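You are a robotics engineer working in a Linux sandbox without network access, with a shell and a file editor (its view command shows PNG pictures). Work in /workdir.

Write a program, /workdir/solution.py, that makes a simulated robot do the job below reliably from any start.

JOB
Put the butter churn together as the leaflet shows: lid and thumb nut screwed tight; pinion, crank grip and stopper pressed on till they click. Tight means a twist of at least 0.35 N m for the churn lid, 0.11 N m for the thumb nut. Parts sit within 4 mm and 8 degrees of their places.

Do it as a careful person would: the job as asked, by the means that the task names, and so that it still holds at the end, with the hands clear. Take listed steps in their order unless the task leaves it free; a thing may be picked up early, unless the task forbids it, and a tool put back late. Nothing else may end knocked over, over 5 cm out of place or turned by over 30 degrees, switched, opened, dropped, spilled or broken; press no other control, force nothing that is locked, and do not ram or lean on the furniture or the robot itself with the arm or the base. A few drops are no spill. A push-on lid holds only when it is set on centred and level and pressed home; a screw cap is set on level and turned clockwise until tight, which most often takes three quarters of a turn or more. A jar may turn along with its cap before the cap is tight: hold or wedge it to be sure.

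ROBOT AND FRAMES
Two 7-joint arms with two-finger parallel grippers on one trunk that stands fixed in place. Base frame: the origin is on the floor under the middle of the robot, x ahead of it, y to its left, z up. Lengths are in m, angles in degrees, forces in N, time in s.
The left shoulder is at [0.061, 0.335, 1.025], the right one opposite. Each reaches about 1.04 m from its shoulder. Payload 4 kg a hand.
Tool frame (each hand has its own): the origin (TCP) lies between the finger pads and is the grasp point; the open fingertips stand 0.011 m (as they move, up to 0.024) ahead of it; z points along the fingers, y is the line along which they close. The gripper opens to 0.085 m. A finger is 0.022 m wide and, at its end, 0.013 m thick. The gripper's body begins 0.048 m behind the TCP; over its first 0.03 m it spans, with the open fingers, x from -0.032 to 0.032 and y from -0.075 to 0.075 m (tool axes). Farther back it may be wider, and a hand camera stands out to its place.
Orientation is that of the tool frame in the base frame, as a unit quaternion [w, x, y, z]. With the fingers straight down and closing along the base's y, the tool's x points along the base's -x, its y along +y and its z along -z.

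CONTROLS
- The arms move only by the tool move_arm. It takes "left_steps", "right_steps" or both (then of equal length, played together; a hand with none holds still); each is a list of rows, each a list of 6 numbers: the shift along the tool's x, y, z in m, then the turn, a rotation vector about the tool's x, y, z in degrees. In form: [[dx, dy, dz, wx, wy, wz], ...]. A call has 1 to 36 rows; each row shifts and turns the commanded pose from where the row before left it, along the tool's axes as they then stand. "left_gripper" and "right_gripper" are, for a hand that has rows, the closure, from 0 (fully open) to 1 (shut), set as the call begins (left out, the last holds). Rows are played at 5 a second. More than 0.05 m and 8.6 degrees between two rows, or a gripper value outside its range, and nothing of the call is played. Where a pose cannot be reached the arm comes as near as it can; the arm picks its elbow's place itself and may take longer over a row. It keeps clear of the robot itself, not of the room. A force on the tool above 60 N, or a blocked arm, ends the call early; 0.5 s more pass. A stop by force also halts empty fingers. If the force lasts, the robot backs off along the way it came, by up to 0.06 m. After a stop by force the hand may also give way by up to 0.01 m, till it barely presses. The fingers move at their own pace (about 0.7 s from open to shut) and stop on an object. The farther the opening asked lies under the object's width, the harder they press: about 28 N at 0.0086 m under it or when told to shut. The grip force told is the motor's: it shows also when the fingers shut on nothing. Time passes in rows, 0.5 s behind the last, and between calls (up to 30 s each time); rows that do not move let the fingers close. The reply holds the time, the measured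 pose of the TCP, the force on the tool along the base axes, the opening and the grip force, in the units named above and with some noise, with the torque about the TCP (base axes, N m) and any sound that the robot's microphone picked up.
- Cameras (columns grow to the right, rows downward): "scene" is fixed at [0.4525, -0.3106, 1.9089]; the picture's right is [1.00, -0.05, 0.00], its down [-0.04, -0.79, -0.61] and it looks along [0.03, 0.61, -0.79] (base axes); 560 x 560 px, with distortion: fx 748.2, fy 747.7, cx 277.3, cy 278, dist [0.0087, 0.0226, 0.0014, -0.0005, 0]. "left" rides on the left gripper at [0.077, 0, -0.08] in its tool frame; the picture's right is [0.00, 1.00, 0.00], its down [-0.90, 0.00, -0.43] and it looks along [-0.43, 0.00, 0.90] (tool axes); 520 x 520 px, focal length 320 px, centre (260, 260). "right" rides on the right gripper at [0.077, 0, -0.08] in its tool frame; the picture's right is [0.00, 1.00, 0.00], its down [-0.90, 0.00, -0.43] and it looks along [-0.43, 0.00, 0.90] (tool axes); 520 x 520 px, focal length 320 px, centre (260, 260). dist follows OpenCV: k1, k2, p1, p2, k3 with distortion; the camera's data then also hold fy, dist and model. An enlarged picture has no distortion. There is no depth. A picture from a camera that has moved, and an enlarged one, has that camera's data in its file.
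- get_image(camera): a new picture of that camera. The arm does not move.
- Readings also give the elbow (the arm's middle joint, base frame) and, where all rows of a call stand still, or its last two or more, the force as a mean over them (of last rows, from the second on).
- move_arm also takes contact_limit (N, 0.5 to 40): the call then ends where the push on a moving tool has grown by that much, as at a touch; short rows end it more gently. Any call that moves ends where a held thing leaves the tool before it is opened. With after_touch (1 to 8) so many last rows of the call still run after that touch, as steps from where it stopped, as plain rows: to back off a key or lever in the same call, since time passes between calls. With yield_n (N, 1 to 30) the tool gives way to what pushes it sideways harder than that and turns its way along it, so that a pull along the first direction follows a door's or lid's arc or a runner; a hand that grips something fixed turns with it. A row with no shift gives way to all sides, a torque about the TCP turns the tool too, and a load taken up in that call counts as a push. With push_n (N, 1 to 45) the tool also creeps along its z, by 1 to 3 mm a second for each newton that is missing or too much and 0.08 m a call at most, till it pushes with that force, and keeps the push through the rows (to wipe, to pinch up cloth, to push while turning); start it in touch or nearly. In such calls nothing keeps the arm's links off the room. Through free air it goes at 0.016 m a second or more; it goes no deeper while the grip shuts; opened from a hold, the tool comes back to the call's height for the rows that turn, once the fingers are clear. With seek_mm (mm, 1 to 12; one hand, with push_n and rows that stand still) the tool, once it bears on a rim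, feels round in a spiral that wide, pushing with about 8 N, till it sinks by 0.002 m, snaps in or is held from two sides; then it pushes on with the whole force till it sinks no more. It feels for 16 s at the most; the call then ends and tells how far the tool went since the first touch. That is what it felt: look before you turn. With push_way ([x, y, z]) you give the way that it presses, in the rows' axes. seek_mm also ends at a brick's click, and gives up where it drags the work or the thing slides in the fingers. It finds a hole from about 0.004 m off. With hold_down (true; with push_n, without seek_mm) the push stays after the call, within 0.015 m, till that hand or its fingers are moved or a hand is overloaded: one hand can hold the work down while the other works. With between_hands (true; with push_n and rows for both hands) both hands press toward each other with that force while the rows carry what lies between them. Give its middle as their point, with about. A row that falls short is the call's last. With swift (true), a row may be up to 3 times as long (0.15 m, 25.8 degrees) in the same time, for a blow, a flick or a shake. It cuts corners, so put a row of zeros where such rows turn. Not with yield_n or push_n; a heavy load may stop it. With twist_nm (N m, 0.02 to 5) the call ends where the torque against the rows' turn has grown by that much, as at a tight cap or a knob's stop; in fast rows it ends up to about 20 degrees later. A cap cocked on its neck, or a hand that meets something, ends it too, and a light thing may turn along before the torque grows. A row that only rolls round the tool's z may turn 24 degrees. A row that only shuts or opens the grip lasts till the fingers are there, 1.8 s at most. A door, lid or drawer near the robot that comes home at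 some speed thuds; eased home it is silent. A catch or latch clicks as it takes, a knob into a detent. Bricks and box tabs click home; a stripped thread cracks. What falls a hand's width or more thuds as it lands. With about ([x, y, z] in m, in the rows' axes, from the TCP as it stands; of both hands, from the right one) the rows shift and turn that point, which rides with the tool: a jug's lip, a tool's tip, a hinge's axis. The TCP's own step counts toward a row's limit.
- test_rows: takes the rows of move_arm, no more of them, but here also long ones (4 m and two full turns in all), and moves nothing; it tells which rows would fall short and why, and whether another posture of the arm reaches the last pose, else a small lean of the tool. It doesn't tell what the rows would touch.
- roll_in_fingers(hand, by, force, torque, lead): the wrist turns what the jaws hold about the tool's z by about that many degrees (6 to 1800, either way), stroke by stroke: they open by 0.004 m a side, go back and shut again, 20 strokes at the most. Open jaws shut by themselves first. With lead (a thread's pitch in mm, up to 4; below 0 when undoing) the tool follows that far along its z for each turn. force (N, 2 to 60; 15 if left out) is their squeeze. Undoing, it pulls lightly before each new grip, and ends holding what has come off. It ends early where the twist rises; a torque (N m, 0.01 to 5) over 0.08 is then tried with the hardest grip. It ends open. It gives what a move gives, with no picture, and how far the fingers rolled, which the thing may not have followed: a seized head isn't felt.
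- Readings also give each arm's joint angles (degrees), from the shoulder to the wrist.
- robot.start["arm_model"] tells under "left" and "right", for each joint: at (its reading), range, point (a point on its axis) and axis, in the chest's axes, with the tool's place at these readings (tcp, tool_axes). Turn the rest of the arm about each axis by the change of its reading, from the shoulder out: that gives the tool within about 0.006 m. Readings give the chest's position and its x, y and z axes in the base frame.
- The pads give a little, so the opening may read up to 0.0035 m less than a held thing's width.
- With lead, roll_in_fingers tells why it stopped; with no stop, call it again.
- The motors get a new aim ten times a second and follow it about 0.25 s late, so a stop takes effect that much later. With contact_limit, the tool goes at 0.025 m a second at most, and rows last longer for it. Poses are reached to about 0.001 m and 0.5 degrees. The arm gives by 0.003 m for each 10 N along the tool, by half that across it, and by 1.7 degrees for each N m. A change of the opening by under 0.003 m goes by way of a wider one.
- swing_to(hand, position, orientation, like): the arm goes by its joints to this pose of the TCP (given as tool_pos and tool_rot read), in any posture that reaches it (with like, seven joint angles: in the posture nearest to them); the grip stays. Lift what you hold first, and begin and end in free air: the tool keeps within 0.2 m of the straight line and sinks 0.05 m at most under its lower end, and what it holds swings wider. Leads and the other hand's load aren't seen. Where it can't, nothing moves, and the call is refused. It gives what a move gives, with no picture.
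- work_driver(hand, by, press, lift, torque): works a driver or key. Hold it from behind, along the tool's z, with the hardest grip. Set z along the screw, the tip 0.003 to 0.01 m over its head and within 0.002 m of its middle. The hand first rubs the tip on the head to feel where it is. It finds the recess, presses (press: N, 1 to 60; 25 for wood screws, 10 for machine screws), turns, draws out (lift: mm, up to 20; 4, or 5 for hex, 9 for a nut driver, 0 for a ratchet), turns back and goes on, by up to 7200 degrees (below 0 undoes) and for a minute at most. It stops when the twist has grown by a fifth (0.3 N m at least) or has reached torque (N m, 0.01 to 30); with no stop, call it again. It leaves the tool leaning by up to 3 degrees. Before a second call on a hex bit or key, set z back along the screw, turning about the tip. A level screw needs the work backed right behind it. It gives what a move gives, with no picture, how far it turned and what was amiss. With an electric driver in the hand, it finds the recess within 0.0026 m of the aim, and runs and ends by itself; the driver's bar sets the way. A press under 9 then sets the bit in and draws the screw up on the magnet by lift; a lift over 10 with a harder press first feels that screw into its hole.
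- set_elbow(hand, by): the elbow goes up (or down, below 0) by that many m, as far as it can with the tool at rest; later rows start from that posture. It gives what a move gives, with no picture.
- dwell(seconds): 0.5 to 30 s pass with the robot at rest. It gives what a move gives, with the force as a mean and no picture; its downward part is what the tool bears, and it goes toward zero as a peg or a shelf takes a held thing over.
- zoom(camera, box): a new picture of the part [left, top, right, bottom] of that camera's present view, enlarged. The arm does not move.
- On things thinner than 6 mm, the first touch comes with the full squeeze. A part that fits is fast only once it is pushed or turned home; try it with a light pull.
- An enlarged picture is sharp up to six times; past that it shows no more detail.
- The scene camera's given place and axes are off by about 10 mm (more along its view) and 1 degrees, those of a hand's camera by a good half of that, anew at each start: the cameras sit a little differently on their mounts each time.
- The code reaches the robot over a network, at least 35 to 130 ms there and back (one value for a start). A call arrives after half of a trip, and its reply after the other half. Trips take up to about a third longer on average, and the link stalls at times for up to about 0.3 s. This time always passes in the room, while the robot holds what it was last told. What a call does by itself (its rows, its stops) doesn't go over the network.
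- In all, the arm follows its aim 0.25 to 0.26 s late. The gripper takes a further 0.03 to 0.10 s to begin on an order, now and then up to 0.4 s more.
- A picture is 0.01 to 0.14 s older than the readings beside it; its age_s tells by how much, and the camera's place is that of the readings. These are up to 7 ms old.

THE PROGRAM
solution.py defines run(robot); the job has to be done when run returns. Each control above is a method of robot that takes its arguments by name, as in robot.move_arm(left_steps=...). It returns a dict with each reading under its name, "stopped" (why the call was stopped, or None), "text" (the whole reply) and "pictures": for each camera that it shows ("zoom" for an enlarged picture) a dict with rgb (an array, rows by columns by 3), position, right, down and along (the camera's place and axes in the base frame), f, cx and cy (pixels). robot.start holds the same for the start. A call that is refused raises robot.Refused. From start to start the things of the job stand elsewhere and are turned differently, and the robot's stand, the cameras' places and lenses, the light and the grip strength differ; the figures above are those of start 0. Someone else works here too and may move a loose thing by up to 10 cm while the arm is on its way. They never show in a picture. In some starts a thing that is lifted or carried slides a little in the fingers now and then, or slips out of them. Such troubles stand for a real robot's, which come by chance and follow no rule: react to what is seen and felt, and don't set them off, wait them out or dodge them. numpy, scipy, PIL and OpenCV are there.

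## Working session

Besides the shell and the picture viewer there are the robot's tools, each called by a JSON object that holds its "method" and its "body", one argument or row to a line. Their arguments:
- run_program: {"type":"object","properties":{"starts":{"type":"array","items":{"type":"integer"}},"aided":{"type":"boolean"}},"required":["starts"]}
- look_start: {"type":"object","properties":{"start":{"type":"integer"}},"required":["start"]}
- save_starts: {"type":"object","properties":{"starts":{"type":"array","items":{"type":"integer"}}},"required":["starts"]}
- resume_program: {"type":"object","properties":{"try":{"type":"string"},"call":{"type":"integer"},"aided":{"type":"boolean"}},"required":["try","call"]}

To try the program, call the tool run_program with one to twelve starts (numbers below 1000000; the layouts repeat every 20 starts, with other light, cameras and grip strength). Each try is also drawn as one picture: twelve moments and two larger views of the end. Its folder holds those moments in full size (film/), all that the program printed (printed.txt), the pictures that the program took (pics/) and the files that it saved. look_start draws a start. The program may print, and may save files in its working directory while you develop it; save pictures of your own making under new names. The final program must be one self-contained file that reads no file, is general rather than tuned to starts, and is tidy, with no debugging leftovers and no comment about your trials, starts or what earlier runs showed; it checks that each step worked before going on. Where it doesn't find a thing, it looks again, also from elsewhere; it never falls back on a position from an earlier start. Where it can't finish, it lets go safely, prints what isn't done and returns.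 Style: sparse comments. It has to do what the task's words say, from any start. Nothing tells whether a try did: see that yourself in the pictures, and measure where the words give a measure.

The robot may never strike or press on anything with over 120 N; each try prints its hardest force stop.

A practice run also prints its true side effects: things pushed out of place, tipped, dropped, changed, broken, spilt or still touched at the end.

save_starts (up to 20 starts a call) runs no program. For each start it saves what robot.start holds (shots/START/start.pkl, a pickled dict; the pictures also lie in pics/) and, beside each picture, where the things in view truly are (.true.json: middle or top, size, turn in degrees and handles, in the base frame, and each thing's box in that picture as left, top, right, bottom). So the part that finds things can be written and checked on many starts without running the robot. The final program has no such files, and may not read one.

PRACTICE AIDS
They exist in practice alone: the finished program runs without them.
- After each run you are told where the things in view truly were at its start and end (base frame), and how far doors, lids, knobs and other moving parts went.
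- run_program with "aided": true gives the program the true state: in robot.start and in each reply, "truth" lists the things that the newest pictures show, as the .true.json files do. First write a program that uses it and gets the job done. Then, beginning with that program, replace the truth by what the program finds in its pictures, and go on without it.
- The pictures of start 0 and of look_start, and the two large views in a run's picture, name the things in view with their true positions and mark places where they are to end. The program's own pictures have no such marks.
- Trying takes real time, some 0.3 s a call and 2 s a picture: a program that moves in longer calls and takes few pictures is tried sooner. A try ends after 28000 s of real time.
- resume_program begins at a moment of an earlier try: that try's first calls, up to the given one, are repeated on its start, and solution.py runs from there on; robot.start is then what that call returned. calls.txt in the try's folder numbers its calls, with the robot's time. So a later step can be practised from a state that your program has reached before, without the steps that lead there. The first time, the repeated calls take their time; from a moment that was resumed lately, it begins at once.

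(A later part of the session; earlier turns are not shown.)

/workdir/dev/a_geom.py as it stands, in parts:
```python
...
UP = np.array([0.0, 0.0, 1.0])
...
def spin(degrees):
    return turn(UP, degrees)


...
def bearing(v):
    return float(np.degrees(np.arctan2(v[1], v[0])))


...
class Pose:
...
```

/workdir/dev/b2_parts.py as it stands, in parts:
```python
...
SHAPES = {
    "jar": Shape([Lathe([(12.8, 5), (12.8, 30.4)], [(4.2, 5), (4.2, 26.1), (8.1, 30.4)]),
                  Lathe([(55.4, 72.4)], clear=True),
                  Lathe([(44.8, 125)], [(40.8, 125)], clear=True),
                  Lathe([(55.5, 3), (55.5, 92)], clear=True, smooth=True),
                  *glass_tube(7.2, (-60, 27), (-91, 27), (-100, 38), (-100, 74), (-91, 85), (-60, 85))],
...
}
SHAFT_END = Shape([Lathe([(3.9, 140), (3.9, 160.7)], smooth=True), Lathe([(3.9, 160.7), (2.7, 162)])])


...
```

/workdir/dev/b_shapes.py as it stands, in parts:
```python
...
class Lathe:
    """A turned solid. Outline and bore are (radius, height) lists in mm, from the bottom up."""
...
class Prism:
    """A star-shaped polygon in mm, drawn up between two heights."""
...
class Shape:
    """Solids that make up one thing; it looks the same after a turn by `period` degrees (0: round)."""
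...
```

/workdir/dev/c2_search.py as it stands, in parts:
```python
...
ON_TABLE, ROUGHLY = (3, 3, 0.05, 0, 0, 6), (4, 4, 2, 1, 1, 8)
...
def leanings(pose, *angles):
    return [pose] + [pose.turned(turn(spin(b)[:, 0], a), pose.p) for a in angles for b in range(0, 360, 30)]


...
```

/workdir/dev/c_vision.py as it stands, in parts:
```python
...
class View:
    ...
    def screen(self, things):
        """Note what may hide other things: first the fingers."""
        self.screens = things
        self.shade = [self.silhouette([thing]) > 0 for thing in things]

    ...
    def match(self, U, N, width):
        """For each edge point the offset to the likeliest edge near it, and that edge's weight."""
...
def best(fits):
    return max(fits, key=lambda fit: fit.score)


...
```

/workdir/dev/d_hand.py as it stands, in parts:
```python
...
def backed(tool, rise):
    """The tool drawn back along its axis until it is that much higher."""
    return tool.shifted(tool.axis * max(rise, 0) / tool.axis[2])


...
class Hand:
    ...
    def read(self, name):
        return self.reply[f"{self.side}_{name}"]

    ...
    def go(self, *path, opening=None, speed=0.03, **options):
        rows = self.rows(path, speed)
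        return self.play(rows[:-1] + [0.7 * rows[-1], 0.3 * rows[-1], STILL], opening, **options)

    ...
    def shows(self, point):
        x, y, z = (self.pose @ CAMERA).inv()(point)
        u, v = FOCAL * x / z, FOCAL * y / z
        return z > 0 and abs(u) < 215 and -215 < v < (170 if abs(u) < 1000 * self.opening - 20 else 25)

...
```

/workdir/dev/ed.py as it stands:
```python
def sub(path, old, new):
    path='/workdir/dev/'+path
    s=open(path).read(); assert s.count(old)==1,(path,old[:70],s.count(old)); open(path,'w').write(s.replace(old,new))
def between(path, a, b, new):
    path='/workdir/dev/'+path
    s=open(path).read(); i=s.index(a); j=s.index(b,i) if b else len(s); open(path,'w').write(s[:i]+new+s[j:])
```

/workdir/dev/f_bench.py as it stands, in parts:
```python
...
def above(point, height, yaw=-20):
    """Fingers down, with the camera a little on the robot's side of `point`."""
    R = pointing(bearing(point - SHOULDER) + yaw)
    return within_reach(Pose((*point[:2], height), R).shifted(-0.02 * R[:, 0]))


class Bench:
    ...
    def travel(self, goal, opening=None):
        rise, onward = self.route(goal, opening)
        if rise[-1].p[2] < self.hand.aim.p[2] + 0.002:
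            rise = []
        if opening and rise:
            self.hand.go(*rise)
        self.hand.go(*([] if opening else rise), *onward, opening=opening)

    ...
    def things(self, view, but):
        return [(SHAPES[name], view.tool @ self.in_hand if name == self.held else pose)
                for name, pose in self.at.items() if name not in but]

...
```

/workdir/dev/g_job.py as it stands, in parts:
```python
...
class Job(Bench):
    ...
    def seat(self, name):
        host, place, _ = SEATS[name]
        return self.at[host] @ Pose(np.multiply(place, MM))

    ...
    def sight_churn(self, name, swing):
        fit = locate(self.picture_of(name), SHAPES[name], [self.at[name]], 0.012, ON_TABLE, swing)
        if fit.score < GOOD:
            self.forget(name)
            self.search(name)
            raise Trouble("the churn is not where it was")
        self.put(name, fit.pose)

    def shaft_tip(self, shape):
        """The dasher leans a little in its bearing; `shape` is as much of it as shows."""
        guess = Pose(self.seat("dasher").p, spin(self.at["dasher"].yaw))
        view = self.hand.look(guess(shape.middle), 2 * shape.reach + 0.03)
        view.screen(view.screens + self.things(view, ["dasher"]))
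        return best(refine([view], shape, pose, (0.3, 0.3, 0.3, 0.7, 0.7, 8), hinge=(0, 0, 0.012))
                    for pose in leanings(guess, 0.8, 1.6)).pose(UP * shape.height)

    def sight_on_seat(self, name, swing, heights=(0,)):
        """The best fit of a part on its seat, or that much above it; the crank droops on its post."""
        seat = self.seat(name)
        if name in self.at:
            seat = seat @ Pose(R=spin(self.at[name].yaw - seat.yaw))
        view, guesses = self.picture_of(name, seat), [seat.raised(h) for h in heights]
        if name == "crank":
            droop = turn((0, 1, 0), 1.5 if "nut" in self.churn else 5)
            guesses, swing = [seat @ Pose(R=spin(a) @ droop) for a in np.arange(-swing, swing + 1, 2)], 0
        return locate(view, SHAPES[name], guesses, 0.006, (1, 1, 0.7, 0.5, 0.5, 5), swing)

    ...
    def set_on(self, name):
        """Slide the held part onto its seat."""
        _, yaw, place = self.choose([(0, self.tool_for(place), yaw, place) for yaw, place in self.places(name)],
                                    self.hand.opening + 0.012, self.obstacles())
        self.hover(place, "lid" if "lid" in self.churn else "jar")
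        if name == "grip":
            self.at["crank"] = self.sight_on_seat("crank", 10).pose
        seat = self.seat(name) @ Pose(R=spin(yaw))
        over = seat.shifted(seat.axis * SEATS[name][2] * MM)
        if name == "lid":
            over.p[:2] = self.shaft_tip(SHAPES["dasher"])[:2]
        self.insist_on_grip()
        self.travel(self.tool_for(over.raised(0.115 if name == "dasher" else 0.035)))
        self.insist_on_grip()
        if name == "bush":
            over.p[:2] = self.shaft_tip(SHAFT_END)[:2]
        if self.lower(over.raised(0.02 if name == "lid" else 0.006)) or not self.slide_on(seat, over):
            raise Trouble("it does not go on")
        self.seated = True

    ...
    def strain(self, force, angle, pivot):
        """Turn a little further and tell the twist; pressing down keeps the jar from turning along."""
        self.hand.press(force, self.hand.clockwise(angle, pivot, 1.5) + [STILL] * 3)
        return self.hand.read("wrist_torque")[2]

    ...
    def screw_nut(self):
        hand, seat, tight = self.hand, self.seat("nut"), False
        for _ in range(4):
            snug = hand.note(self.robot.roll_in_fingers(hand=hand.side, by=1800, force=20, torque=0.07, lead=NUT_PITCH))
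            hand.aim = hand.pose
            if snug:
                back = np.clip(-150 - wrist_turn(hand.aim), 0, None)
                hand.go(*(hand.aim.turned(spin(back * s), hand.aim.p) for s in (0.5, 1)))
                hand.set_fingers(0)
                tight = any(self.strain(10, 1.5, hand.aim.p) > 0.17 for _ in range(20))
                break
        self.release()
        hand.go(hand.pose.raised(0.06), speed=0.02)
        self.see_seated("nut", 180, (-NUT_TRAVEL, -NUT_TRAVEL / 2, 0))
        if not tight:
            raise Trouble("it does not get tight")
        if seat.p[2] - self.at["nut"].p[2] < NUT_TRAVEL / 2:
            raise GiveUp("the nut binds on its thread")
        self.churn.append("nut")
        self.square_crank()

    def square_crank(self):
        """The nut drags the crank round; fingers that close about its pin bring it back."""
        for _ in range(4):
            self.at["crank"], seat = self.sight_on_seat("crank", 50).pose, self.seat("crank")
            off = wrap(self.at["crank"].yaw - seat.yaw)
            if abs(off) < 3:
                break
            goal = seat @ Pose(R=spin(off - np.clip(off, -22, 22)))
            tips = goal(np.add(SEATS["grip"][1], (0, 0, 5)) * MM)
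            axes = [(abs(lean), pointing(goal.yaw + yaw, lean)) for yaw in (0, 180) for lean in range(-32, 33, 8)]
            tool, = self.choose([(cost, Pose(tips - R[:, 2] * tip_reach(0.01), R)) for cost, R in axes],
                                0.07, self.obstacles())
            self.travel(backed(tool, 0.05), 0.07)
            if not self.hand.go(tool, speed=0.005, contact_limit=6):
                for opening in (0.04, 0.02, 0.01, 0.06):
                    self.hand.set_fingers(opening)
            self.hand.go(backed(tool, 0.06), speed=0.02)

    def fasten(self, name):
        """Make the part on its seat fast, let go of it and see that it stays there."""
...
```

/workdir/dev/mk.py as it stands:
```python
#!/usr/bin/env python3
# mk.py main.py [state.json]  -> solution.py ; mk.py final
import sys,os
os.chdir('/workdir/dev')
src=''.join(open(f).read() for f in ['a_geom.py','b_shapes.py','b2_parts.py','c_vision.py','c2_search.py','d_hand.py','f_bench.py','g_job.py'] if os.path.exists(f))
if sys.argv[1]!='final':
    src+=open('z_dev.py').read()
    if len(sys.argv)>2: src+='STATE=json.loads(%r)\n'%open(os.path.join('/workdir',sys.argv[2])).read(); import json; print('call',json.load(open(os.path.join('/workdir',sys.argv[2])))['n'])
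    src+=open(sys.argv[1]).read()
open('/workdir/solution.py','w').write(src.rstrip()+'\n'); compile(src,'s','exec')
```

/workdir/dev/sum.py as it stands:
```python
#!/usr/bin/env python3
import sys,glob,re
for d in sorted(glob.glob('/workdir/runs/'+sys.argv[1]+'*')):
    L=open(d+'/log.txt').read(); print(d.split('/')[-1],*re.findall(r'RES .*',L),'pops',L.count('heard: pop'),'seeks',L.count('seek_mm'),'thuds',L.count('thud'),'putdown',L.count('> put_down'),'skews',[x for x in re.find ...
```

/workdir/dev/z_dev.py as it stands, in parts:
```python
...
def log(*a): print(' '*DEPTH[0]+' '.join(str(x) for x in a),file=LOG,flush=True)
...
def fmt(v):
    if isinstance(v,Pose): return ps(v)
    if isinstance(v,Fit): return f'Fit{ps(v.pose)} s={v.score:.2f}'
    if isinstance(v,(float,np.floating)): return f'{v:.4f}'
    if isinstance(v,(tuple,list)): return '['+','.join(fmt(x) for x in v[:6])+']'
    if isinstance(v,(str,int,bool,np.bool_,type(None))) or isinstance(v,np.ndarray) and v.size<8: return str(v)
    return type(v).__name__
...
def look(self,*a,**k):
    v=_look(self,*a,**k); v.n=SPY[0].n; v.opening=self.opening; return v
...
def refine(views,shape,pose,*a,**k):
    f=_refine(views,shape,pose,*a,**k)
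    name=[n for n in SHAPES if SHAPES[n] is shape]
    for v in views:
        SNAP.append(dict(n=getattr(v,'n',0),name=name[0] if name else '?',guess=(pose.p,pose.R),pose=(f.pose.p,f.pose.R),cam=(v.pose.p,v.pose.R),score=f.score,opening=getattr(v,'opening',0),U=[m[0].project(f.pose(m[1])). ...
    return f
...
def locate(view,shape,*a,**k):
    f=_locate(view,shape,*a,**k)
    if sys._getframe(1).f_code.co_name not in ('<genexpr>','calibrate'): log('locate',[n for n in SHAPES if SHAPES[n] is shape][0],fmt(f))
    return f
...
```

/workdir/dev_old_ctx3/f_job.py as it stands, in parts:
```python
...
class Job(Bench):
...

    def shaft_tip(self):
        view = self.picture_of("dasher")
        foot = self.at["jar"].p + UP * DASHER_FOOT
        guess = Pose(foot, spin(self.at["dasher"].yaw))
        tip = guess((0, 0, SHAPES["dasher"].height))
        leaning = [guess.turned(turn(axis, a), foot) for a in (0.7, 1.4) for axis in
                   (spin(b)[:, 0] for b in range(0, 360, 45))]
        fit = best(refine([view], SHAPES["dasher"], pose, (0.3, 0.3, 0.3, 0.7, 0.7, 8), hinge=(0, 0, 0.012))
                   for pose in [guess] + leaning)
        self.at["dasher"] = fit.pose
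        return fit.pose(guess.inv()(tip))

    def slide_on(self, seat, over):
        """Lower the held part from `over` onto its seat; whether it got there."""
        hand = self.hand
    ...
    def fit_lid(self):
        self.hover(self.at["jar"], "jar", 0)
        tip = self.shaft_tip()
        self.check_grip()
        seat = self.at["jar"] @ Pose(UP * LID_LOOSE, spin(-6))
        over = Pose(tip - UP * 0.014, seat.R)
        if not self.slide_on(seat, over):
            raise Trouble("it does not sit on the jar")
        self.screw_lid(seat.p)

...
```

View /workdir/v/a.png

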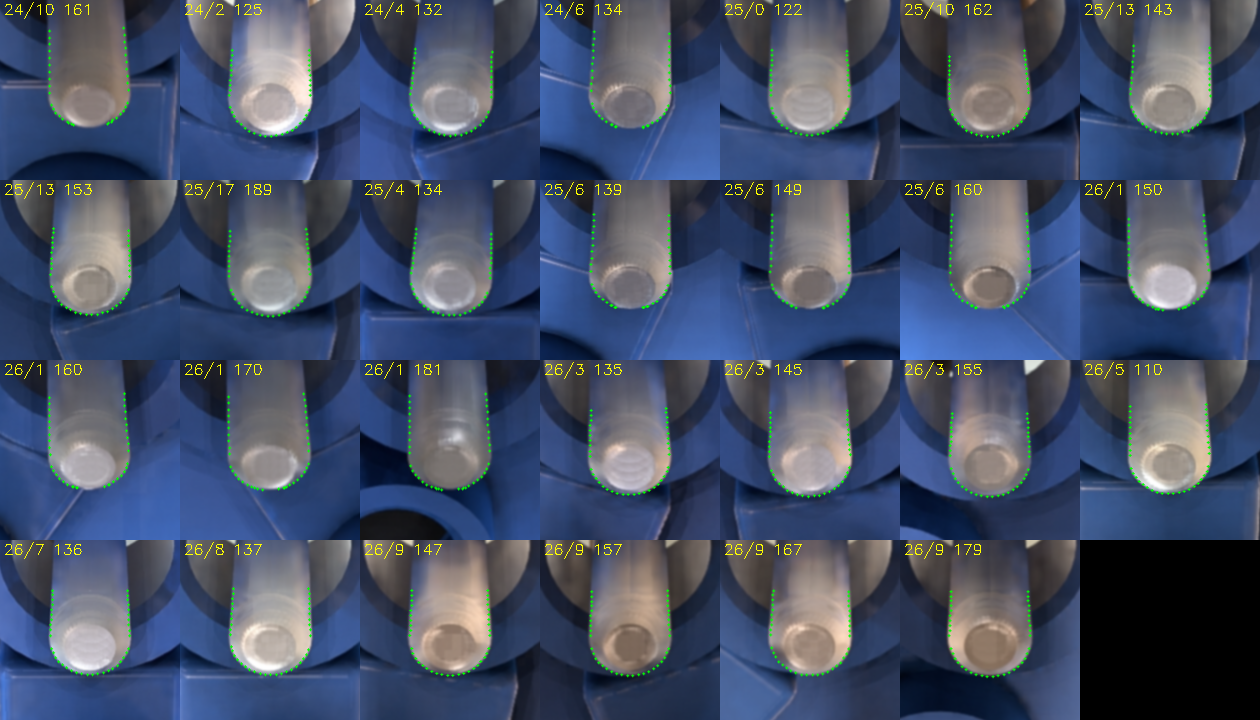

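```bash
cd /workdir && python3 - <<'E'
exec(open('/workdir/dev/ed.py').read())
sub('b2_parts.py','''SHAFT_END = Shape([Lathe([(3.9, 140), (3.9, 160.7)], smooth=True), Lathe([(3.9, 160.7), (2.7, 162)])])
''','''
# The top of the dasher's shaft as it shows from -x: only the far half of its rim stands out.
SHAFT_END = Shape([Lathe([(3.9, 148), (3.9, 159.8), (2.5, 162)], smooth=True),
                   Prism([3.9 * spin(a)[:2, 0] for a in range(-80, 81, 8)], 159.8, 159.8, upright_edges=False)])
''')
f='g_job.py'
between(f,'    def shaft_tip(self, shape):','    def sight_on_seat','''    def shaft_tip(self):
        """The dasher leans a little in its bearing; under the lid only the end of its shaft shows."""
        shape = SHAFT_END if "lid" in self.churn else SHAPES["dasher"]
        guess = Pose(self.seat("dasher").p, spin(self.at["dasher"].yaw))
        view = self.hand.look(guess(shape.middle), 2 * shape.reach + 0.04)
        view.screen(view.screens + self.things(view, ["dasher"]))
        if shape is SHAFT_END:
            fit = locate(view, shape, [Pose(guess.p, spin(bearing(guess.p - view.pose.p)))], 0.007, ON_TABLE[:5] + (0,))
        else:
            fit = best(refine([view], shape, pose, (0.3, 0.3, 0.3, 0.7, 0.7, 8), hinge=(0, 0, 0.012))
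                       for pose in leanings(guess, 0.8, 1.6))
        return fit.pose(UP * shape.height)

''')
sub(f,'self.shaft_tip(SHAPES["dasher"])','self.shaft_tip()')
sub(f,'self.shaft_tip(SHAFT_END)','self.shaft_tip()')
sub(f,'self.strain(10, 1.5, hand.aim.p) > 0.17 for _ in range(20)','self.strain(10, 1.5, hand.aim.p) > 0.155 for _ in range(14)')
sub(f,'''        for _ in range(4):
            self.at["crank"], seat''','''        for _ in range(4):
            self.travel(above(self.seat("crank").p, self.table + 0.3))
            self.sight_churn("lid", 15)
            self.at["crank"], seat''')
sub(f,'''            self.hand.go(backed(tool, 0.06), speed=0.02)

''','''
''')
sub('z_dev.py',"log('locate',[n for n in SHAPES if SHAPES[n] is shape][0],fmt(f))","log('locate',([n for n in SHAPES if SHAPES[n] is shape]+['tip'])[0],fmt(f))")
E
dev/mk.py e0.py; sed -n '/def square_crank/,/def fasten/p' dev/g_job.py; rm -rf runs/02[0-3]*/pics; df -h /workdir | tail -1
```

```text
    def square_crank(self):
        """The nut drags the crank round; fingers that close about its pin bring it back."""
        for _ in range(4):
            self.travel(above(self.seat("crank").p, self.table + 0.3))
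            self.sight_churn("lid", 15)
            self.at["crank"], seat = self.sight_on_seat("crank", 50).pose, self.seat("crank")
            off = wrap(self.at["crank"].yaw - seat.yaw)
            if abs(off) < 3:
                break
            goal = seat @ Pose(R=spin(off - np.clip(off, -22, 22)))
            tips = goal(np.add(SEATS["grip"][1], (0, 0, 5)) * MM)
            axes = [(abs(lean), pointing(goal.yaw + yaw, lean)) for yaw in (0, 180) for lean in range(-32, 33, 8)]
            tool, = self.choose([(cost, Pose(tips - R[:, 2] * tip_reach(0.01), R)) for cost, R in axes],
                                0.07, self.obstacles())
            self.travel(backed(tool, 0.05), 0.07)
            if not self.hand.go(tool, speed=0.005, contact_limit=6):
                for opening in (0.04, 0.02, 0.01, 0.06):
                    self.hand.set_fingers(opening)

    def fasten(self, name):
/dev/vda        252G  2.8G   79G   4% /
```

{"method": "run_program", "body": {
  "starts": [11,12,14,15,16,18,19],
  "aided": true
}}

```text
start 11: the program ran to its end; ended at 707 s after 307 calls; force stops 0; side effects: none; picture: runs/027_start11/film.png
truly, at the start (base frame, m): churn jar middle [0.579, 0.514, 0.802], turned -38.0 degrees; churn dasher middle [0.437, 0.593, 0.829], turned 42.0 degrees; shaft bush middle [0.459, 0.49, 0.75], turned 18.0 degrees; drive gear middle [0.32, 0.637, 0.752], turned 66.0 degrees; churn crank middle [0.465, 0.374, 0.756], turned -42.0 degrees; churn lid middle [0.707, 0.355, 0.782], turned 3.0 degrees; pinion gear middle [0.307, 0.545, 0.75], turned 66.0 degrees; thumb nut middle [0.621, 0.277, 0.751], turned 54.0 degrees; crank grip middle [0.589, 0.205, 0.762], turned 70.0 degrees; stopper middle [0.372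, 0.57, 0.754], turned 41.0 degrees; dasher block middle [0.437, 0.593, 0.754], turned 42.0 degrees
truly, at the end (base frame, m): churn jar middle [0.585, 0.514, 0.802], turned -45.0 degrees; churn dasher middle [0.604, 0.495, 0.828], turned 24.0 degrees; shaft bush middle [0.604, 0.495, 0.883], turned -11.0 degrees; drive gear middle [0.632, 0.471, 0.906], turned 36.0 degrees; churn crank middle [0.654, 0.451, 0.934], turned -41.0 degrees; churn lid middle [0.604, 0.495, 0.896], turned -41.0 degrees; pinion gear middle [0.604, 0.495, 0.904], turned 41.0 degrees; thumb nut middle [0.631, 0.471, 0.942], turned -40.0 degrees; crank grip middle [0.677, 0.431, 0.951], turned 90.0 degrees; stopper middle [0.578, 0.517, 0.885], turned -5.0 degrees; dasher block middle [0.437, 0.593, 0.754], turned 42.0 degrees
The churn is put together.

start 12: the program ran to its end; ended at 698 s after 359 calls; force stops 0; side effects: none; picture: runs/027_start12/film.png
truly, at the start (base frame, m): churn jar middle [0.483, 0.508, 0.802], turned -36.0 degrees; churn dasher middle [0.451, 0.698, 0.829], turned 68.0 degrees; shaft bush middle [0.349, 0.447, 0.75], turned 69.0 degrees; drive gear middle [0.242, 0.561, 0.752], turned 51.0 degrees; churn crank middle [0.562, 0.341, 0.756], turned -55.0 degrees; churn lid middle [0.698, 0.417, 0.782], turned -35.0 degrees; pinion gear middle [0.309, 0.531, 0.75], turned 9.0 degrees; thumb nut middle [0.642, 0.264, 0.751], turned 31.0 degrees; crank grip middle [0.636, 0.187, 0.762], turned 42.0 degrees; stopper middle [0.369, 0.611, 0.754], turned 44.0 degrees; dasher block middle [0.451, 0.698, 0.754], turned 68.0 degrees; churn leaflet middle [0.674, 0.758, 0.873], turned -50.0 degrees
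truly, at the end (base frame, m): churn jar middle [0.49, 0.513, 0.802], turned -40.0 degrees; churn dasher middle [0.51, 0.496, 0.828], turned 41.0 degrees; shaft bush middle [0.51, 0.496, 0.883], turned 27.0 degrees; drive gear middle [0.538, 0.473, 0.906], turned 13.0 degrees; churn crank middle [0.562, 0.454, 0.934], turned -38.0 degrees; churn lid middle [0.51, 0.496, 0.896], turned -39.0 degrees; pinion gear middle [0.51, 0.496, 0.904], turned -14.0 degrees; thumb nut middle [0.538, 0.473, 0.942], turned -80.0 degrees; crank grip middle [0.586, 0.435, 0.951], turned 72.0 degrees; stopper middle [0.484, 0.517, 0.885], turned -11.0 degrees
The churn is put together.
bush@170:T it does not go on; nut@250:T the fingers missed it; nut@253:T it is not where it was; stopper@348:T it does not click

start 14: the program ran to its end; ended at 674 s after 335 calls; force stops 0; side effects: none; picture: runs/027_start14/film.png
truly, at the start (base frame, m): churn jar middle [0.538, 0.544, 0.802], turned -23.0 degrees; churn dasher middle [0.403, 0.639, 0.829], turned 50.0 degrees; shaft bush middle [0.389, 0.528, 0.75], turned 39.0 degrees; drive gear middle [0.281, 0.589, 0.752], turned 37.0 degrees; churn crank middle [0.481, 0.319, 0.756], turned -32.0 degrees; churn lid middle [0.691, 0.356, 0.782], turned -23.0 degrees; pinion gear middle [0.432, 0.481, 0.75], turned 23.0 degrees; thumb nut middle [0.562, 0.294, 0.751], turned 55.0 degrees; crank grip middle [0.78, 0.287, 0.762], turned 18.0 degrees; stopper middle [0.285, 0.668, 0.754], turned 50.0 degrees; dasher block middle [0.403, 0.639, 0.754], turned 50.0 degrees
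truly, at the end (base frame, m): churn jar middle [0.546, 0.543, 0.802], turned -26.0 degrees; churn dasher middle [0.57, 0.531, 0.828], turned 34.0 degrees; shaft bush middle [0.57, 0.531, 0.883], turned 26.0 degrees; drive gear middle [0.602, 0.517, 0.906], turned 8.0 degrees; churn crank middle [0.631, 0.505, 0.934], turned -22.0 degrees; churn lid middle [0.57, 0.531, 0.896], turned -24.0 degrees; pinion gear middle [0.57, 0.531, 0.904], turned 22.0 degrees; thumb nut middle [0.603, 0.517, 0.942], turned -44.0 degrees; crank grip middle [0.659, 0.494, 0.951], turned 5.0 degrees; stopper middle [0.539, 0.545, 0.885], turned 8.0 degrees; dasher block middle [0.403, 0.638, 0.754], turned 50.0 degrees
The churn is put together.
grip@297:T it does not go on

start 15: the program ran to its end; ended at 669 s after 291 calls; force stops 0; side effects: none; picture: runs/027_start15/film.png
truly, at the start (base frame, m): churn jar middle [0.52, 0.503, 0.802], turned -17.0 degrees; churn dasher middle [0.458, 0.659, 0.829], turned 42.0 degrees; shaft bush middle [0.344, 0.557, 0.75], turned 47.0 degrees; drive gear middle [0.372, 0.627, 0.752], turned 52.0 degrees; churn crank middle [0.616, 0.344, 0.756], turned -54.0 degrees; churn lid middle [0.753, 0.417, 0.782], turned 10.0 degrees; pinion gear middle [0.334, 0.457, 0.75], turned 41.0 degrees; thumb nut middle [0.614, 0.239, 0.751], turned 51.0 degrees; crank grip middle [0.739, 0.22, 0.762], turned 27.0 degrees; stopper middle [0.329, 0.685, 0.754], turned 81.0 degrees; dasher block middle [0.458, 0.659, 0.754], turned 42.0 degrees; churn leaflet middle [0.666, 0.772, 0.873], turned -44.0 degrees
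truly, at the end (base frame, m): churn jar middle [0.531, 0.515, 0.802], turned -31.0 degrees; churn dasher middle [0.554, 0.501, 0.828], turned 9.0 degrees; shaft bush middle [0.554, 0.501, 0.883], turned 16.0 degrees; drive gear middle [0.585, 0.483, 0.906], turned 18.0 degrees; churn crank middle [0.611, 0.467, 0.934], turned -32.0 degrees; churn lid middle [0.554, 0.501, 0.896], turned -30.0 degrees; pinion gear middle [0.554, 0.501, 0.904], turned 45.0 degrees; thumb nut middle [0.585, 0.483, 0.942], turned -58.0 degrees; crank grip middle [0.637, 0.451, 0.951], turned 45.0 degrees; stopper middle [0.525, 0.518, 0.885], turned 42.0 degrees; dasher block middle [0.458, 0.657, 0.754], turned 42.0 degrees
The churn is put together.

start 16: the program ran to its end; ended at 670 s after 336 calls; force stops 0; side effects: none; picture: runs/027_start16/film.png
truly, at the start (base frame, m): churn jar middle [0.513, 0.526, 0.802], turned -60.0 degrees; churn dasher middle [0.402, 0.619, 0.829], turned 49.0 degrees; shaft bush middle [0.422, 0.459, 0.75], turned 71.0 degrees; drive gear middle [0.283, 0.602, 0.752], turned 24.0 degrees; churn crank middle [0.511, 0.282, 0.756], turned -34.0 degrees; churn lid middle [0.668, 0.368, 0.782], turned -56.0 degrees; pinion gear middle [0.379, 0.423, 0.75], turned 39.0 degrees; thumb nut middle [0.664, 0.237, 0.751], turned 66.0 degrees; crank grip middle [0.638, 0.162, 0.762], turned 82.0 degrees; stopper middle [0.36, 0.702, 0.754], turned 63.0 degrees; dasher block middle [0.402, 0.619, 0.754], turned 49.0 degrees; churn leaflet middle [0.753, 0.753, 0.873], turned -51.0 degrees
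truly, at the end (base frame, m): churn jar middle [0.52, 0.524, 0.802], turned -62.0 degrees; churn dasher middle [0.532, 0.501, 0.828], turned 29.0 degrees; shaft bush middle [0.532, 0.501, 0.883], turned 38.0 degrees; drive gear middle [0.55, 0.47, 0.906], turned -28.0 degrees; churn crank middle [0.567, 0.444, 0.934], turned -58.0 degrees; churn lid middle [0.532, 0.501, 0.896], turned -60.0 degrees; pinion gear middle [0.532, 0.501, 0.904], turned 16.0 degrees; thumb nut middle [0.55, 0.47, 0.942], turned -9.0 degrees; crank grip middle [0.583, 0.418, 0.951], turned 112.0 degrees; stopper middle [0.515, 0.53, 0.885], turned -5.0 degrees; dasher block middle [0.402, 0.619, 0.754], turned 49.0 degrees
The churn is put together.

start 18: the program ran to its end; ended at 597 s after 258 calls; force stops 0; side effects: none; picture: runs/027_start18/film.png
truly, at the start (base frame, m): churn jar middle [0.548, 0.502, 0.802], turned -38.0 degrees; churn dasher middle [0.384, 0.6, 0.829], turned 65.0 degrees; shaft bush middle [0.407, 0.444, 0.75], turned 12.0 degrees; drive gear middle [0.226, 0.617, 0.752], turned 68.0 degrees; churn crank middle [0.483, 0.377, 0.756], turned -32.0 degrees; churn lid middle [0.699, 0.403, 0.782], turned -30.0 degrees; pinion gear middle [0.302, 0.521, 0.75], turned 12.0 degrees; thumb nut middle [0.664, 0.303, 0.751], turned 52.0 degrees; crank grip middle [0.574, 0.263, 0.762], turned 67.0 degrees; stopper middle [0.41, 0.691, 0.754], turned 70.0 degrees; dasher block middle [0.384, 0.6, 0.754], turned 65.0 degrees; churn leaflet middle [0.811, 0.596, 0.873], turned -51.0 degrees
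truly, at the end (base frame, m): churn jar middle [0.564, 0.492, 0.802], turned -51.0 degrees; churn dasher middle [0.581, 0.471, 0.828], turned 37.0 degrees; shaft bush middle [0.581, 0.471, 0.883], turned -8.0 degrees; drive gear middle [0.604, 0.443, 0.906], turned -10.0 degrees; churn crank middle [0.618, 0.417, 0.934], turned -63.0 degrees; churn lid middle [0.581, 0.471, 0.896], turned -50.0 degrees; pinion gear middle [0.581, 0.471, 0.904], turned -30.0 degrees; thumb nut middle [0.604, 0.443, 0.942], turned -40.0 degrees; crank grip middle [0.574, 0.263, 0.762], turned 67.0 degrees; stopper middle [0.41, 0.691, 0.754], turned 70.0 degrees; dasher block middle [0.384, 0.6, 0.754], turned 65.0 degrees
Stopped: the nut binds on its thread. Not fitted: nut, grip, stopper
lid@82:T it does not go on; lid@87:T it has slid in the fingers; nut@224:T it has slid in the fingers; nut@257:G the nut binds on its thread

start 19: the program ran to its end; ended at 653 s after 302 calls; force stops 0; side effects: none; picture: runs/027_start19/film.png
truly, at the start (base frame, m): churn jar middle [0.53, 0.545, 0.802], turned -56.0 degrees; churn dasher middle [0.457, 0.681, 0.829], turned 34.0 degrees; shaft bush middle [0.399, 0.464, 0.75], turned 71.0 degrees; drive gear middle [0.253, 0.634, 0.752], turned 75.0 degrees; churn crank middle [0.512, 0.306, 0.756], turned -54.0 degrees; churn lid middle [0.693, 0.347, 0.782], turned -12.0 degrees; pinion gear middle [0.382, 0.541, 0.75], turned 78.0 degrees; thumb nut middle [0.594, 0.26, 0.751], turned 48.0 degrees; crank grip middle [0.66, 0.181, 0.762], turned 16.0 degrees; stopper middle [0.317, 0.674, 0.754], turned 66.0 degrees; dasher block middle [0.457, 0.681, 0.754], turned 34.0 degrees; churn leaflet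 middle [0.711, 0.723, 0.873], turned -51.0 degrees
truly, at the end (base frame, m): churn jar middle [0.537, 0.543, 0.802], turned -58.0 degrees; churn dasher middle [0.551, 0.52, 0.828], turned 12.0 degrees; shaft bush middle [0.551, 0.52, 0.883], turned 45.0 degrees; drive gear middle [0.573, 0.492, 0.906], turned 19.0 degrees; churn crank middle [0.591, 0.468, 0.934], turned -53.0 degrees; churn lid middle [0.551, 0.52, 0.896], turned -53.0 degrees; pinion gear middle [0.551, 0.52, 0.904], turned 29.0 degrees; thumb nut middle [0.573, 0.492, 0.942], turned -54.0 degrees; crank grip middle [0.61, 0.443, 0.951], turned 33.0 degrees; stopper middle [0.53, 0.547, 0.885], turned 5.0 degrees
The churn is put together.
```

```bash
cd /workdir && cat > dev/cl.sh <<'E'
#!/bin/bash
# cl.sh RUN firstcall lastcall [width]
awk -v a=$2 -v b=$3 '{ if (match($0,/#[0-9]+ t/)) n=substr($0,RSTART+1,RLENGTH-3)+0; if (n>=a && n<=b) print }' /workdir/runs/$1/log.txt | sed 's/ el \[[^]]*\]//; s/move_arm //; s/ q7 [-0-9.]*//; s/the force on the tool changed by as much as was asked.*/TOUCH/; s/(left hand)//; s/steps: //; s/contact_limit/cl/; s/{hand: left, by: 1800, force: 20, torque: 0.07, lead: 1.25}//' | cut -c1-${4:-170}
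E
chmod +x dev/cl.sh; dev/sum.py 027 | cut -c1-200; dev/cl.sh 027_start18 212 260
```

```text
027_start11 RES 283 MB 150 s pops 0 seeks 0 thuds 0 putdown 0 skews []
027_start12 RES 281 MB 114 s pops 0 seeks 0 thuds 0 putdown 0 skews []
027_start14 RES 295 MB 80 s pops 0 seeks 1 thuds 0 putdown 0 skews [('grip', '0.64', '8.0'), ('grip', '0.65', '8.2'), ('grip', '0.62', '8.0')]
027_start15 RES 271 MB 106 s pops 0 seeks 0 thuds 0 putdown 0 skews [('crank', '0.69', '7.9'), ('crank', '0.67', '7.5'), ('crank', '0.62', '7.1')]
027_start16 RES 290 MB 124 s pops 0 seeks 0 thuds 0 putdown 1 skews [('bush', '0.82', '15.5'), ('bush', '0.85', '15.7'), ('bush', '0.83', '15.7')]
027_start18 RES 282 MB 87 s pops 0 seeks 0 thuds 0 putdown 2 skews [('lid', '0.59', '6.6'), ('nut', '0.50', '20.0')]
027_start19 RES 294 MB 107 s pops 0 seeks 1 thuds 0 putdown 0 skews []
 #212 t378.5 {1, gripper: 0.694} (630.0,435.9,944.1 yaw -38.8 tilt 0.4) F [-0.2, 0.9, -0.2] Tz 0.04 w 0.0259
 #213 t380.2 {6} (629.8,435.7,1004.1 yaw -38.8 tilt 0.4) F [1.1, -0.9, -0.6] Tz -0.02 w 0.0259
 locate crank Fit(609.5,452.0,919.9 yaw -38.3 tilt 5.3) s=0.60
 TRUTH churn jar [0.56, 0.493, 0.802] -41.0 tilt 0 [0.74, 0.865]
 TRUTH churn crank [0.632, 0.434, 0.933] -38.0 tilt 6 [0.912, 0.953]
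> pick nut
 #215 t384.3 {12, gripper: 0.415} (664.8,301.6,833.6 yaw -40.1 tilt 0.2) F [-0.3, -0.1, -0.6] Tz -0.04 w 0.0501
 AT nut (665.3,301.6,740.7 yaw 21.4 tilt 0.0) mid [0.6653 0.3016 0.7517]
 TRUTH thumb nut [0.664, 0.303, 0.751] 52.0 tilt 0 [0.74, 0.762]
 #217 t386.4 {3, cl: 6} (664.7,301.7,814.5 yaw -40.1 tilt 0.2) F [-0.1, -0.2, -0.3] Tz 0.0 w 0.0501
 #218 t389.1 {11, cl: 6} (664.6,301.1,773.6 yaw -40.1 tilt 0.2) F [-0.2, 0.1, -0.1] Tz -0.01 w 0.0501
 #219 t390.3 {1, gripper: 1.0} (664.6,301.0,773.8 yaw -40.1 tilt 0.2) F [-0.7, 0.0, 0.0] Tz 0.03 w 0.0276
 #220 t391.8 {5} (665.3,301.1,804.4 yaw -40.1 tilt 0.3) F [0.7, -0.3, 0.3] Tz 0.01 w 0.0276
 grip nut s=0.85 skew 0.2 (-1.2,0.1,-33.1 yaw 61.8 tilt 0.2) True
> set_on nut
 #222 t395.6 {15} (627.6,448.6,1003.6 yaw -30.7 tilt 0.3) F [-1.1, -0.4, 0.1] Tz -0.02 w 0.0268
 locate lid Fit(581.3,475.6,853.7 yaw -38.6 tilt 0.0) s=0.63
 grip nut s=0.50 skew 20.0 (-0.8,0.1,-27.1 yaw 63.2 tilt 20.0) False
! set_on Trouble('it has slid in the fingers')
> put_down
 #225 t401.6 {15} (415.3,499.8,808.3 yaw -15.8 tilt 12.1) F [1.0, 0.1, -0.6] Tz -0.01 w 0.0268
 #226 t404.0 {11, cl: 3} (415.1,499.4,774.5 yaw -15.8 tilt 12.1) F [0.1, -0.2, 0.6] Tz -0.01 w 0.0268 stopped in row 9 : TOUCH
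 #227 t405.1 {1, gripper: 0.449} (414.8,499.8,774.3 yaw -15.9 tilt 11.9) F [-0.1, 1.1, -1.0] Tz 0.01 w 0.0469
> pick nut
 #228 t407.1 {5} (427.6,496.3,834.0 yaw -15.9 tilt 11.9) F [0.4, 0.1, -0.5] Tz 0.0 w 0.0469
 #229 t408.7 {5, gripper: 0.415} (407.6,502.1,834.6 yaw -9.9 tilt 0.3) F [-1.2, 0.6, -0.1] Tz 0.0 w 0.0501
 AT nut (406.5,502.0,740.7 yaw 0.5 tilt 0.0) mid [0.4065 0.502  0.7517]
 TRUTH thumb nut [0.405, 0.503, 0.751] 91.0 tilt 0 [0.74, 0.762]
 #231 t412.3 {3, cl: 6} (406.6,501.6,813.8 yaw -10.0 tilt 0.3) F [-0.3, -0.1, -0.1] Tz 0.02 w 0.0495
 #232 t414.9 {10, cl: 6} (405.4,502.0,773.9 yaw -10.0 tilt 0.3) F [0.4, -0.6, -0.4] Tz -0.01 w 0.0495
 #233 t416.0 {1, gripper: 1.0} (405.5,502.0,774.0 yaw -10.0 tilt 0.3) F [-0.6, -0.7, -0.8] Tz 0.0 w 0.0267
 #234 t417.6 {5} (406.4,502.6,804.7 yaw -9.9 tilt 0.3) F [0.3, -0.2, 0.1] Tz 0.01 w 0.0267
 grip nut s=0.88 skew 0.3 (0.0,0.1,-33.5 yaw 11.4 tilt 0.3) True
> set_on nut
 #236 t421.6 {16} (633.9,467.1,1004.8 yaw -10.0 tilt 0.3) F [0.3, 0.0, -0.1] Tz 0.01 w 0.0267
 locate lid Fit(581.2,475.3,853.7 yaw -39.0 tilt 0.0) s=0.64
 grip nut s=0.88 skew 0.4 (0.1,0.1,-33.5 yaw 11.7 tilt 0.4) True
 #239 t423.8 {4} (609.8,453.1,1007.8 yaw -10.7 tilt 0.5) F [0.1, -0.2, -0.5] Tz 0.01 w 0.0267
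 grip nut s=0.89 skew 0.5 (0.1,0.1,-33.5 yaw 11.7 tilt 0.5) True
 #241 t426.0 {8, cl: 6} (609.5,452.4,977.7 yaw -10.7 tilt 0.5) F [-0.1, 0.3, -0.4] Tz 0.01 w 0.0267
 > slide_on (609.6,452.3,938.7 yaw 1.0 tilt 0.0) (609.6,452.3,938.7 yaw 1.0 tilt 0.0)
  #242 t427.2 {4, cl: 6} (609.5,452.9,971.8 yaw -10.7 tilt 0.5) F [0.5, 0.2, 1.1] Tz -0.01 w 0.0267 stopped in row 3 : TOUCH
  #243 t428.8 {5, push_n: 7.0} (609.5,452.9,971.8 yaw -10.7 tilt 0.3) F [-1.0, -0.1, 6.2] Tz 0.02 w 0.0267
 < slide_on True 
> fasten nut
 #244 t494.1 roll_in_fingers  (604.3,448.6,968.7 yaw 39.4 tilt 0.3) F [-0.5, 0.3, 0.0] Tz 0.0 w 0.041 fingers rolled: 1030.0 strokes: 6
 #245 t574.3 roll_in_fingers  (602.5,441.4,966.7 yaw 104.8 tilt 0.9) F [0.0, 0.6, -0.3] Tz -0.03 w 0.041 fingers rolled: 892.0 strokes: 7 stopped: the twist at the wrist 
 #246 t578.5 {18} (602.7,441.3,967.1 yaw -138.9 tilt 0.9) F [-0.5, -0.1, -0.1] Tz -0.01 w 0.041
 #247 t579.6 {1, gripper: 1.0} (601.9,442.7,967.5 yaw -138.9 tilt 0.8) F [-2.3, 1.8, 0.6] Tz -0.01 w 0.0267
 #248 t581.0 {4, push_n: 10.0} (602.1,443.1,967.4 yaw -140.2 tilt 0.9) F [-3.4, 1.7, 9.7] Tz 0.05 w 0.0267
 #249 t582.3 {4, push_n: 10.0} (601.9,443.6,967.3 yaw -141.6 tilt 0.9) F [-2.6, 2.7, 9.7] Tz 0.02 w 0.0267
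 #250 t583.7 {4, push_n: 10.0} (602.4,443.4,967.3 yaw -143.0 tilt 0.7) F [-1.9, 2.4, 10.0] Tz 0.06 w 0.0267
 #251 t585.0 {4, push_n: 10.0} (602.4,443.8,967.2 yaw -144.7 tilt 1.0) F [-1.0, 3.0, 9.6] Tz 0.02 w 0.0267
 #252 t586.4 {4, push_n: 10.0} (602.9,443.8,967.2 yaw -146.0 tilt 0.9) F [-1.4, 1.7, 10.1] Tz 0.12 w 0.0267
 #253 t587.7 {4, push_n: 10.0} (602.9,443.8,967.2 yaw -147.5 tilt 0.9) F [-1.7, 2.0, 9.9] Tz 0.18 w 0.0267
 #254 t589.3 {5, push_n: 1.0} (602.7,443.1,967.3 yaw -148.0 tilt 0.7) F [1.9, 2.2, 1.2] Tz -0.05 w 0.0267
 #255 t590.2 {1, gripper: 0.545} (602.9,441.9,966.3 yaw -148.0 tilt 1.2) F [-0.7, 0.2, 0.8] Tz 0.01 w 0.0386
 #256 t591.8 {5} (602.8,440.7,1025.9 yaw -148.0 tilt 1.2) F [0.0, 0.4, -0.1] Tz 0.02 w 0.0386
 locate nut Fit(614.2,453.2,938.8 yaw -136.7 tilt 0.0) s=0.35
 TRUTH churn jar [0.564, 0.492, 0.802] -51.0 tilt 0 [0.74, 0.865]
 TRUTH churn crank [0.618, 0.417, 0.934] -63.0 tilt 2 [0.916, 0.951]
 TRUTH thumb nut [0.604, 0.443, 0.942] -40.0 tilt 0 [0.931, 0.953]
! fasten GiveUp('the nut binds on its thread')
> withdraw
 #258 t597.4 {22} (329.9,420.5,1100.3 yaw -0.1 tilt 0.3) F [0.2, 0.2, 0.7] Tz 0.01 w 0.0386
EVENTS lid@82:T it does not go on lid@87:T it has slid in the fingers nut@224:T it has slid in the fingers nut@257:G the nut binds on its thread
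RES 282 MB 87 s
```

```bash
cd /workdir && dev/cl.sh 027_start18 62 112 160
```

```text
 #62 t111.3 {5, push_n: 1.0} (571.0,484.3,901.6 yaw -24.4 tilt 0.7) F [-0.1, 0.4, 0.2] Tz 0.0 w 0.0082
 #63 t112.3 {1, gripper: 0.645} (571.0,484.3,901.6 yaw -23.9 tilt 0.7) F [-0.4, -0.7, 0.3] Tz 0.0 w 0.0302
 #64 t114.0 {6} (570.7,484.2,962.3 yaw -23.9 tilt 0.7) F [-0.1, 0.2, -0.4] Tz 0.01 w 0.0302
 locate dasher Fit(571.6,483.8,747.1 yaw -47.5 tilt 0.3) s=0.63
 TRUTH churn jar [0.548, 0.502, 0.802] -38.0 tilt 0 [0.74, 0.865]
 TRUTH churn dasher [0.569, 0.485, 0.828] 43.0 tilt 0 [0.747, 0.909]
> pick lid
 #66 t122.3 {36, gripper: 0.388} (699.1,402.5,843.9 yaw 150.2 tilt 0.3) F [0.7, 0.5, 0.1] Tz 0.01 w 0.0521
 #67 t123.0 {1, gripper: 0.388} (699.1,402.4,843.7 yaw 150.1 tilt 0.3) F [-0.7, -0.2, -0.9] Tz -0.01 w 0.0521
 AT lid (699.0,402.3,740.7 yaw -30.0 tilt 0.0) mid [0.699  0.4023 0.7832]
 TRUTH churn lid [0.699, 0.403, 0.782] -30.0 tilt 0 [0.74, 0.825]
 #69 t127.0 {3, cl: 6} (698.0,403.3,824.7 yaw 150.1 tilt 0.3) F [-0.1, -0.4, 0.5] Tz -0.02 w 0.0521
 #70 t129.8 {11, cl: 6} (698.6,402.6,783.7 yaw 150.1 tilt 0.2) F [0.3, 0.5, 0.3] Tz -0.02 w 0.0521
 #71 t131.4 {1, gripper: 1.0} (698.7,402.7,783.8 yaw 150.1 tilt 0.3) F [0.5, -0.7, 1.1] Tz 0.02 w 0.0296
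 #72 t133.0 {5} (698.8,402.9,813.9 yaw 150.1 tilt 0.3) F [0.6, 0.2, -2.0] Tz -0.02 w 0.0296
 grip lid s=0.58 skew 0.7 (-1.2,0.0,-42.4 yaw 179.9 tilt 0.7) True
> set_on lid
 #74 t137.1 {17} (517.1,536.2,975.7 yaw 135.9 tilt 0.7) F [0.7, 0.1, -1.2] Tz 0.0 w 0.0296
 locate jar Fit(570.1,485.0,740.7 yaw -38.5 tilt 0.0) s=0.61
 > shaft_tip
 < shaft_tip [0.5696 0.4848 0.9092] 
 grip lid s=0.58 skew 0.7 (-0.9,-0.0,-42.6 yaw 179.8 tilt 0.7) True
 #78 t139.8 {6} (568.7,485.5,972.9 yaw 135.8 tilt 0.6) F [0.5, -0.5, -1.1] Tz 0.04 w 0.0296
 grip lid s=0.59 skew 1.1 (-0.9,-0.0,-42.5 yaw 179.8 tilt 1.1) True
 #80 t141.7 {6, cl: 6} (569.6,484.8,957.5 yaw 135.8 tilt 1.2) F [0.5, -0.5, -1.3] Tz 0.0 w 0.0296
 > slide_on (570.1,485.0,859.2 yaw -44.5 tilt 0.0) (569.6,484.8,895.2 yaw -44.5 tilt 0.0)
  #81 t145.2 {15, cl: 6} (569.6,485.5,903.8 yaw 136.0 tilt 1.2) F [0.1, -0.7, 0.3] Tz 0.08 w 0.0296 stopped in row 15 : TOUCH
  #82 t146.7 {5, push_n: 7.0} (569.6,485.5,903.8 yaw 136.0 tilt 1.2) F [-1.6, 0.2, 5.4] Tz 0.0 w 0.0296
 < slide_on False 
! set_on Trouble('it does not go on')
> set_on lid
 #83 t149.1 {9} (518.5,535.0,972.6 yaw 135.8 tilt 1.2) F [0.2, -0.8, -2.7] Tz -0.02 w 0.0296
 #84 t150.1 {2} (518.5,535.0,972.5 yaw 135.8 tilt 1.2) F [-0.6, 0.2, -2.4] Tz -0.02 w 0.0296
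 locate jar Fit(579.2,476.2,740.7 yaw -38.3 tilt 0.0) s=0.54
 > shaft_tip
 < shaft_tip [0.5815 0.4712 0.9091] 
 grip lid s=0.59 skew 6.6 (-3.3,-0.0,-43.6 yaw 179.9 tilt 6.6) False
! set_on Trouble('it has slid in the fingers')
> put_down
 #88 t161.7 {36} (405.6,522.7,851.1 yaw -14.5 tilt 6.6) F [0.1, 0.1, -1.9] Tz -0.03 w 0.0296
 #89 t162.9 {3} (405.4,522.3,824.3 yaw -14.6 tilt 6.6) F [-0.5, 0.5, -1.0] Tz 0.01 w 0.0296
 #90 t165.5 {11, cl: 3} (406.3,522.0,786.7 yaw -14.6 tilt 6.6) F [0.0, -0.7, 0.7] Tz 0.05 w 0.0296 stopped in row 10 : TOUCH
 #91 t166.5 {1, gripper: 0.416} (406.3,522.0,786.7 yaw -14.6 tilt 6.6) F [0.2, 0.4, -0.7] Tz -0.02 w 0.0496
> pick lid
 #92 t167.8 {4} (402.4,523.3,818.0 yaw -14.6 tilt 6.6) F [-0.3, 0.2, 0.0] Tz -0.01 w 0.0496
 #93 t169.2 {4, gripper: 0.388} (406.4,521.5,844.1 yaw -14.5 tilt 0.3) F [-0.4, -0.5, 0.2] Tz 0.0 w 0.0523
 AT lid (409.8,520.6,740.7 yaw 165.7 tilt 0.0) mid [0.4098 0.5206 0.7832]
 TRUTH churn lid [0.408, 0.522, 0.782] 166.0 tilt 0 [0.74, 0.825]
 #95 t173.2 {3, cl: 6} (409.7,520.9,824.7 yaw -14.1 tilt 0.3) F [-0.1, 0.0, -0.1] Tz 0.01 w 0.0523
 #96 t175.9 {11, cl: 6} (409.8,521.0,784.2 yaw -14.0 tilt 0.4) F [-0.1, 0.5, -0.8] Tz -0.01 w 0.0523
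 #97 t177.1 {1, gripper: 1.0} (409.7,520.6,784.1 yaw -14.1 tilt 0.3) F [-0.2, 0.5, -0.4] Tz -0.01 w 0.0301
 #98 t178.7 {5} (409.2,520.7,814.5 yaw -14.1 tilt 0.2) F [0.2, 0.0, -1.7] Tz 0.01 w 0.0301
 grip lid s=0.57 skew 0.6 (-1.4,0.0,-43.5 yaw 179.9 tilt 0.6) True
> set_on lid
 #100 t186.6 {36} (522.4,528.6,953.9 yaw 141.8 tilt 0.8) F [-1.2, 0.6, -1.1] Tz -0.02 w 0.0301
 #101 t188.0 {4} (524.9,528.1,976.4 yaw 136.1 tilt 0.7) F [-0.3, -0.7, -1.4] Tz 0.02 w 0.0301
 locate jar Fit(579.4,475.8,740.7 yaw -40.1 tilt 0.0) s=0.57
 > shaft_tip
 < shaft_tip [0.5811 0.4797 0.9091] 
 grip lid s=0.60 skew 0.6 (-1.2,-0.0,-43.7 yaw 179.7 tilt 0.6) True
 #105 t190.8 {6} (580.4,481.1,972.8 yaw 134.2 tilt 0.6) F [0.6, -0.3, -2.1] Tz -0.01 w 0.0301
 grip lid s=0.58 skew 0.5 (-1.1,-0.2,-43.7 yaw 179.8 tilt 0.5) True
 #107 t192.4 {5, cl: 6} (580.5,480.4,958.3 yaw 134.2 tilt 0.5) F [-0.2, 0.5, -2.3] Tz 0.01 w 0.0301
 > slide_on (579.4,475.8,859.2 yaw -46.1 tilt 0.0) (581.1,479.7,895.2 yaw -46.1 tilt 0.0)
  #108 t196.0 {15, cl: 6} (578.3,477.4,902.1 yaw 134.4 tilt 0.5) F [-2.4, 2.0, 2.2] Tz -0.04 w 0.0301
  #109 t197.6 {5, push_n: 7.0} (578.3,477.4,902.1 yaw 134.4 tilt 0.5) F [-2.1, 1.7, 4.4] Tz -0.04 w 0.0301
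 < slide_on True 
> fasten lid
 #110 t199.1 {5, push_n: 14.0, twist_nm: 0.17} (579.0,475.8,898.4 yaw 100.4 tilt 0.3) F [-3.0, -0.5, 9.0] Tz 0.05 w 0.0291
 #111 t200.7 {5, push_n: 1.0} (578.9,476.1,898.6 yaw 100.4 tilt 0.1) F [0.7, -2.5, -2.3] Tz 0.02 w 0.0291
 #112 t201.6 {1, gripper: 0.469} (579.3,476.7,898.7 yaw 100.6 tilt 0.4) F [0.1, -0.4, -1.2] Tz 0.02 w 0.0457
```

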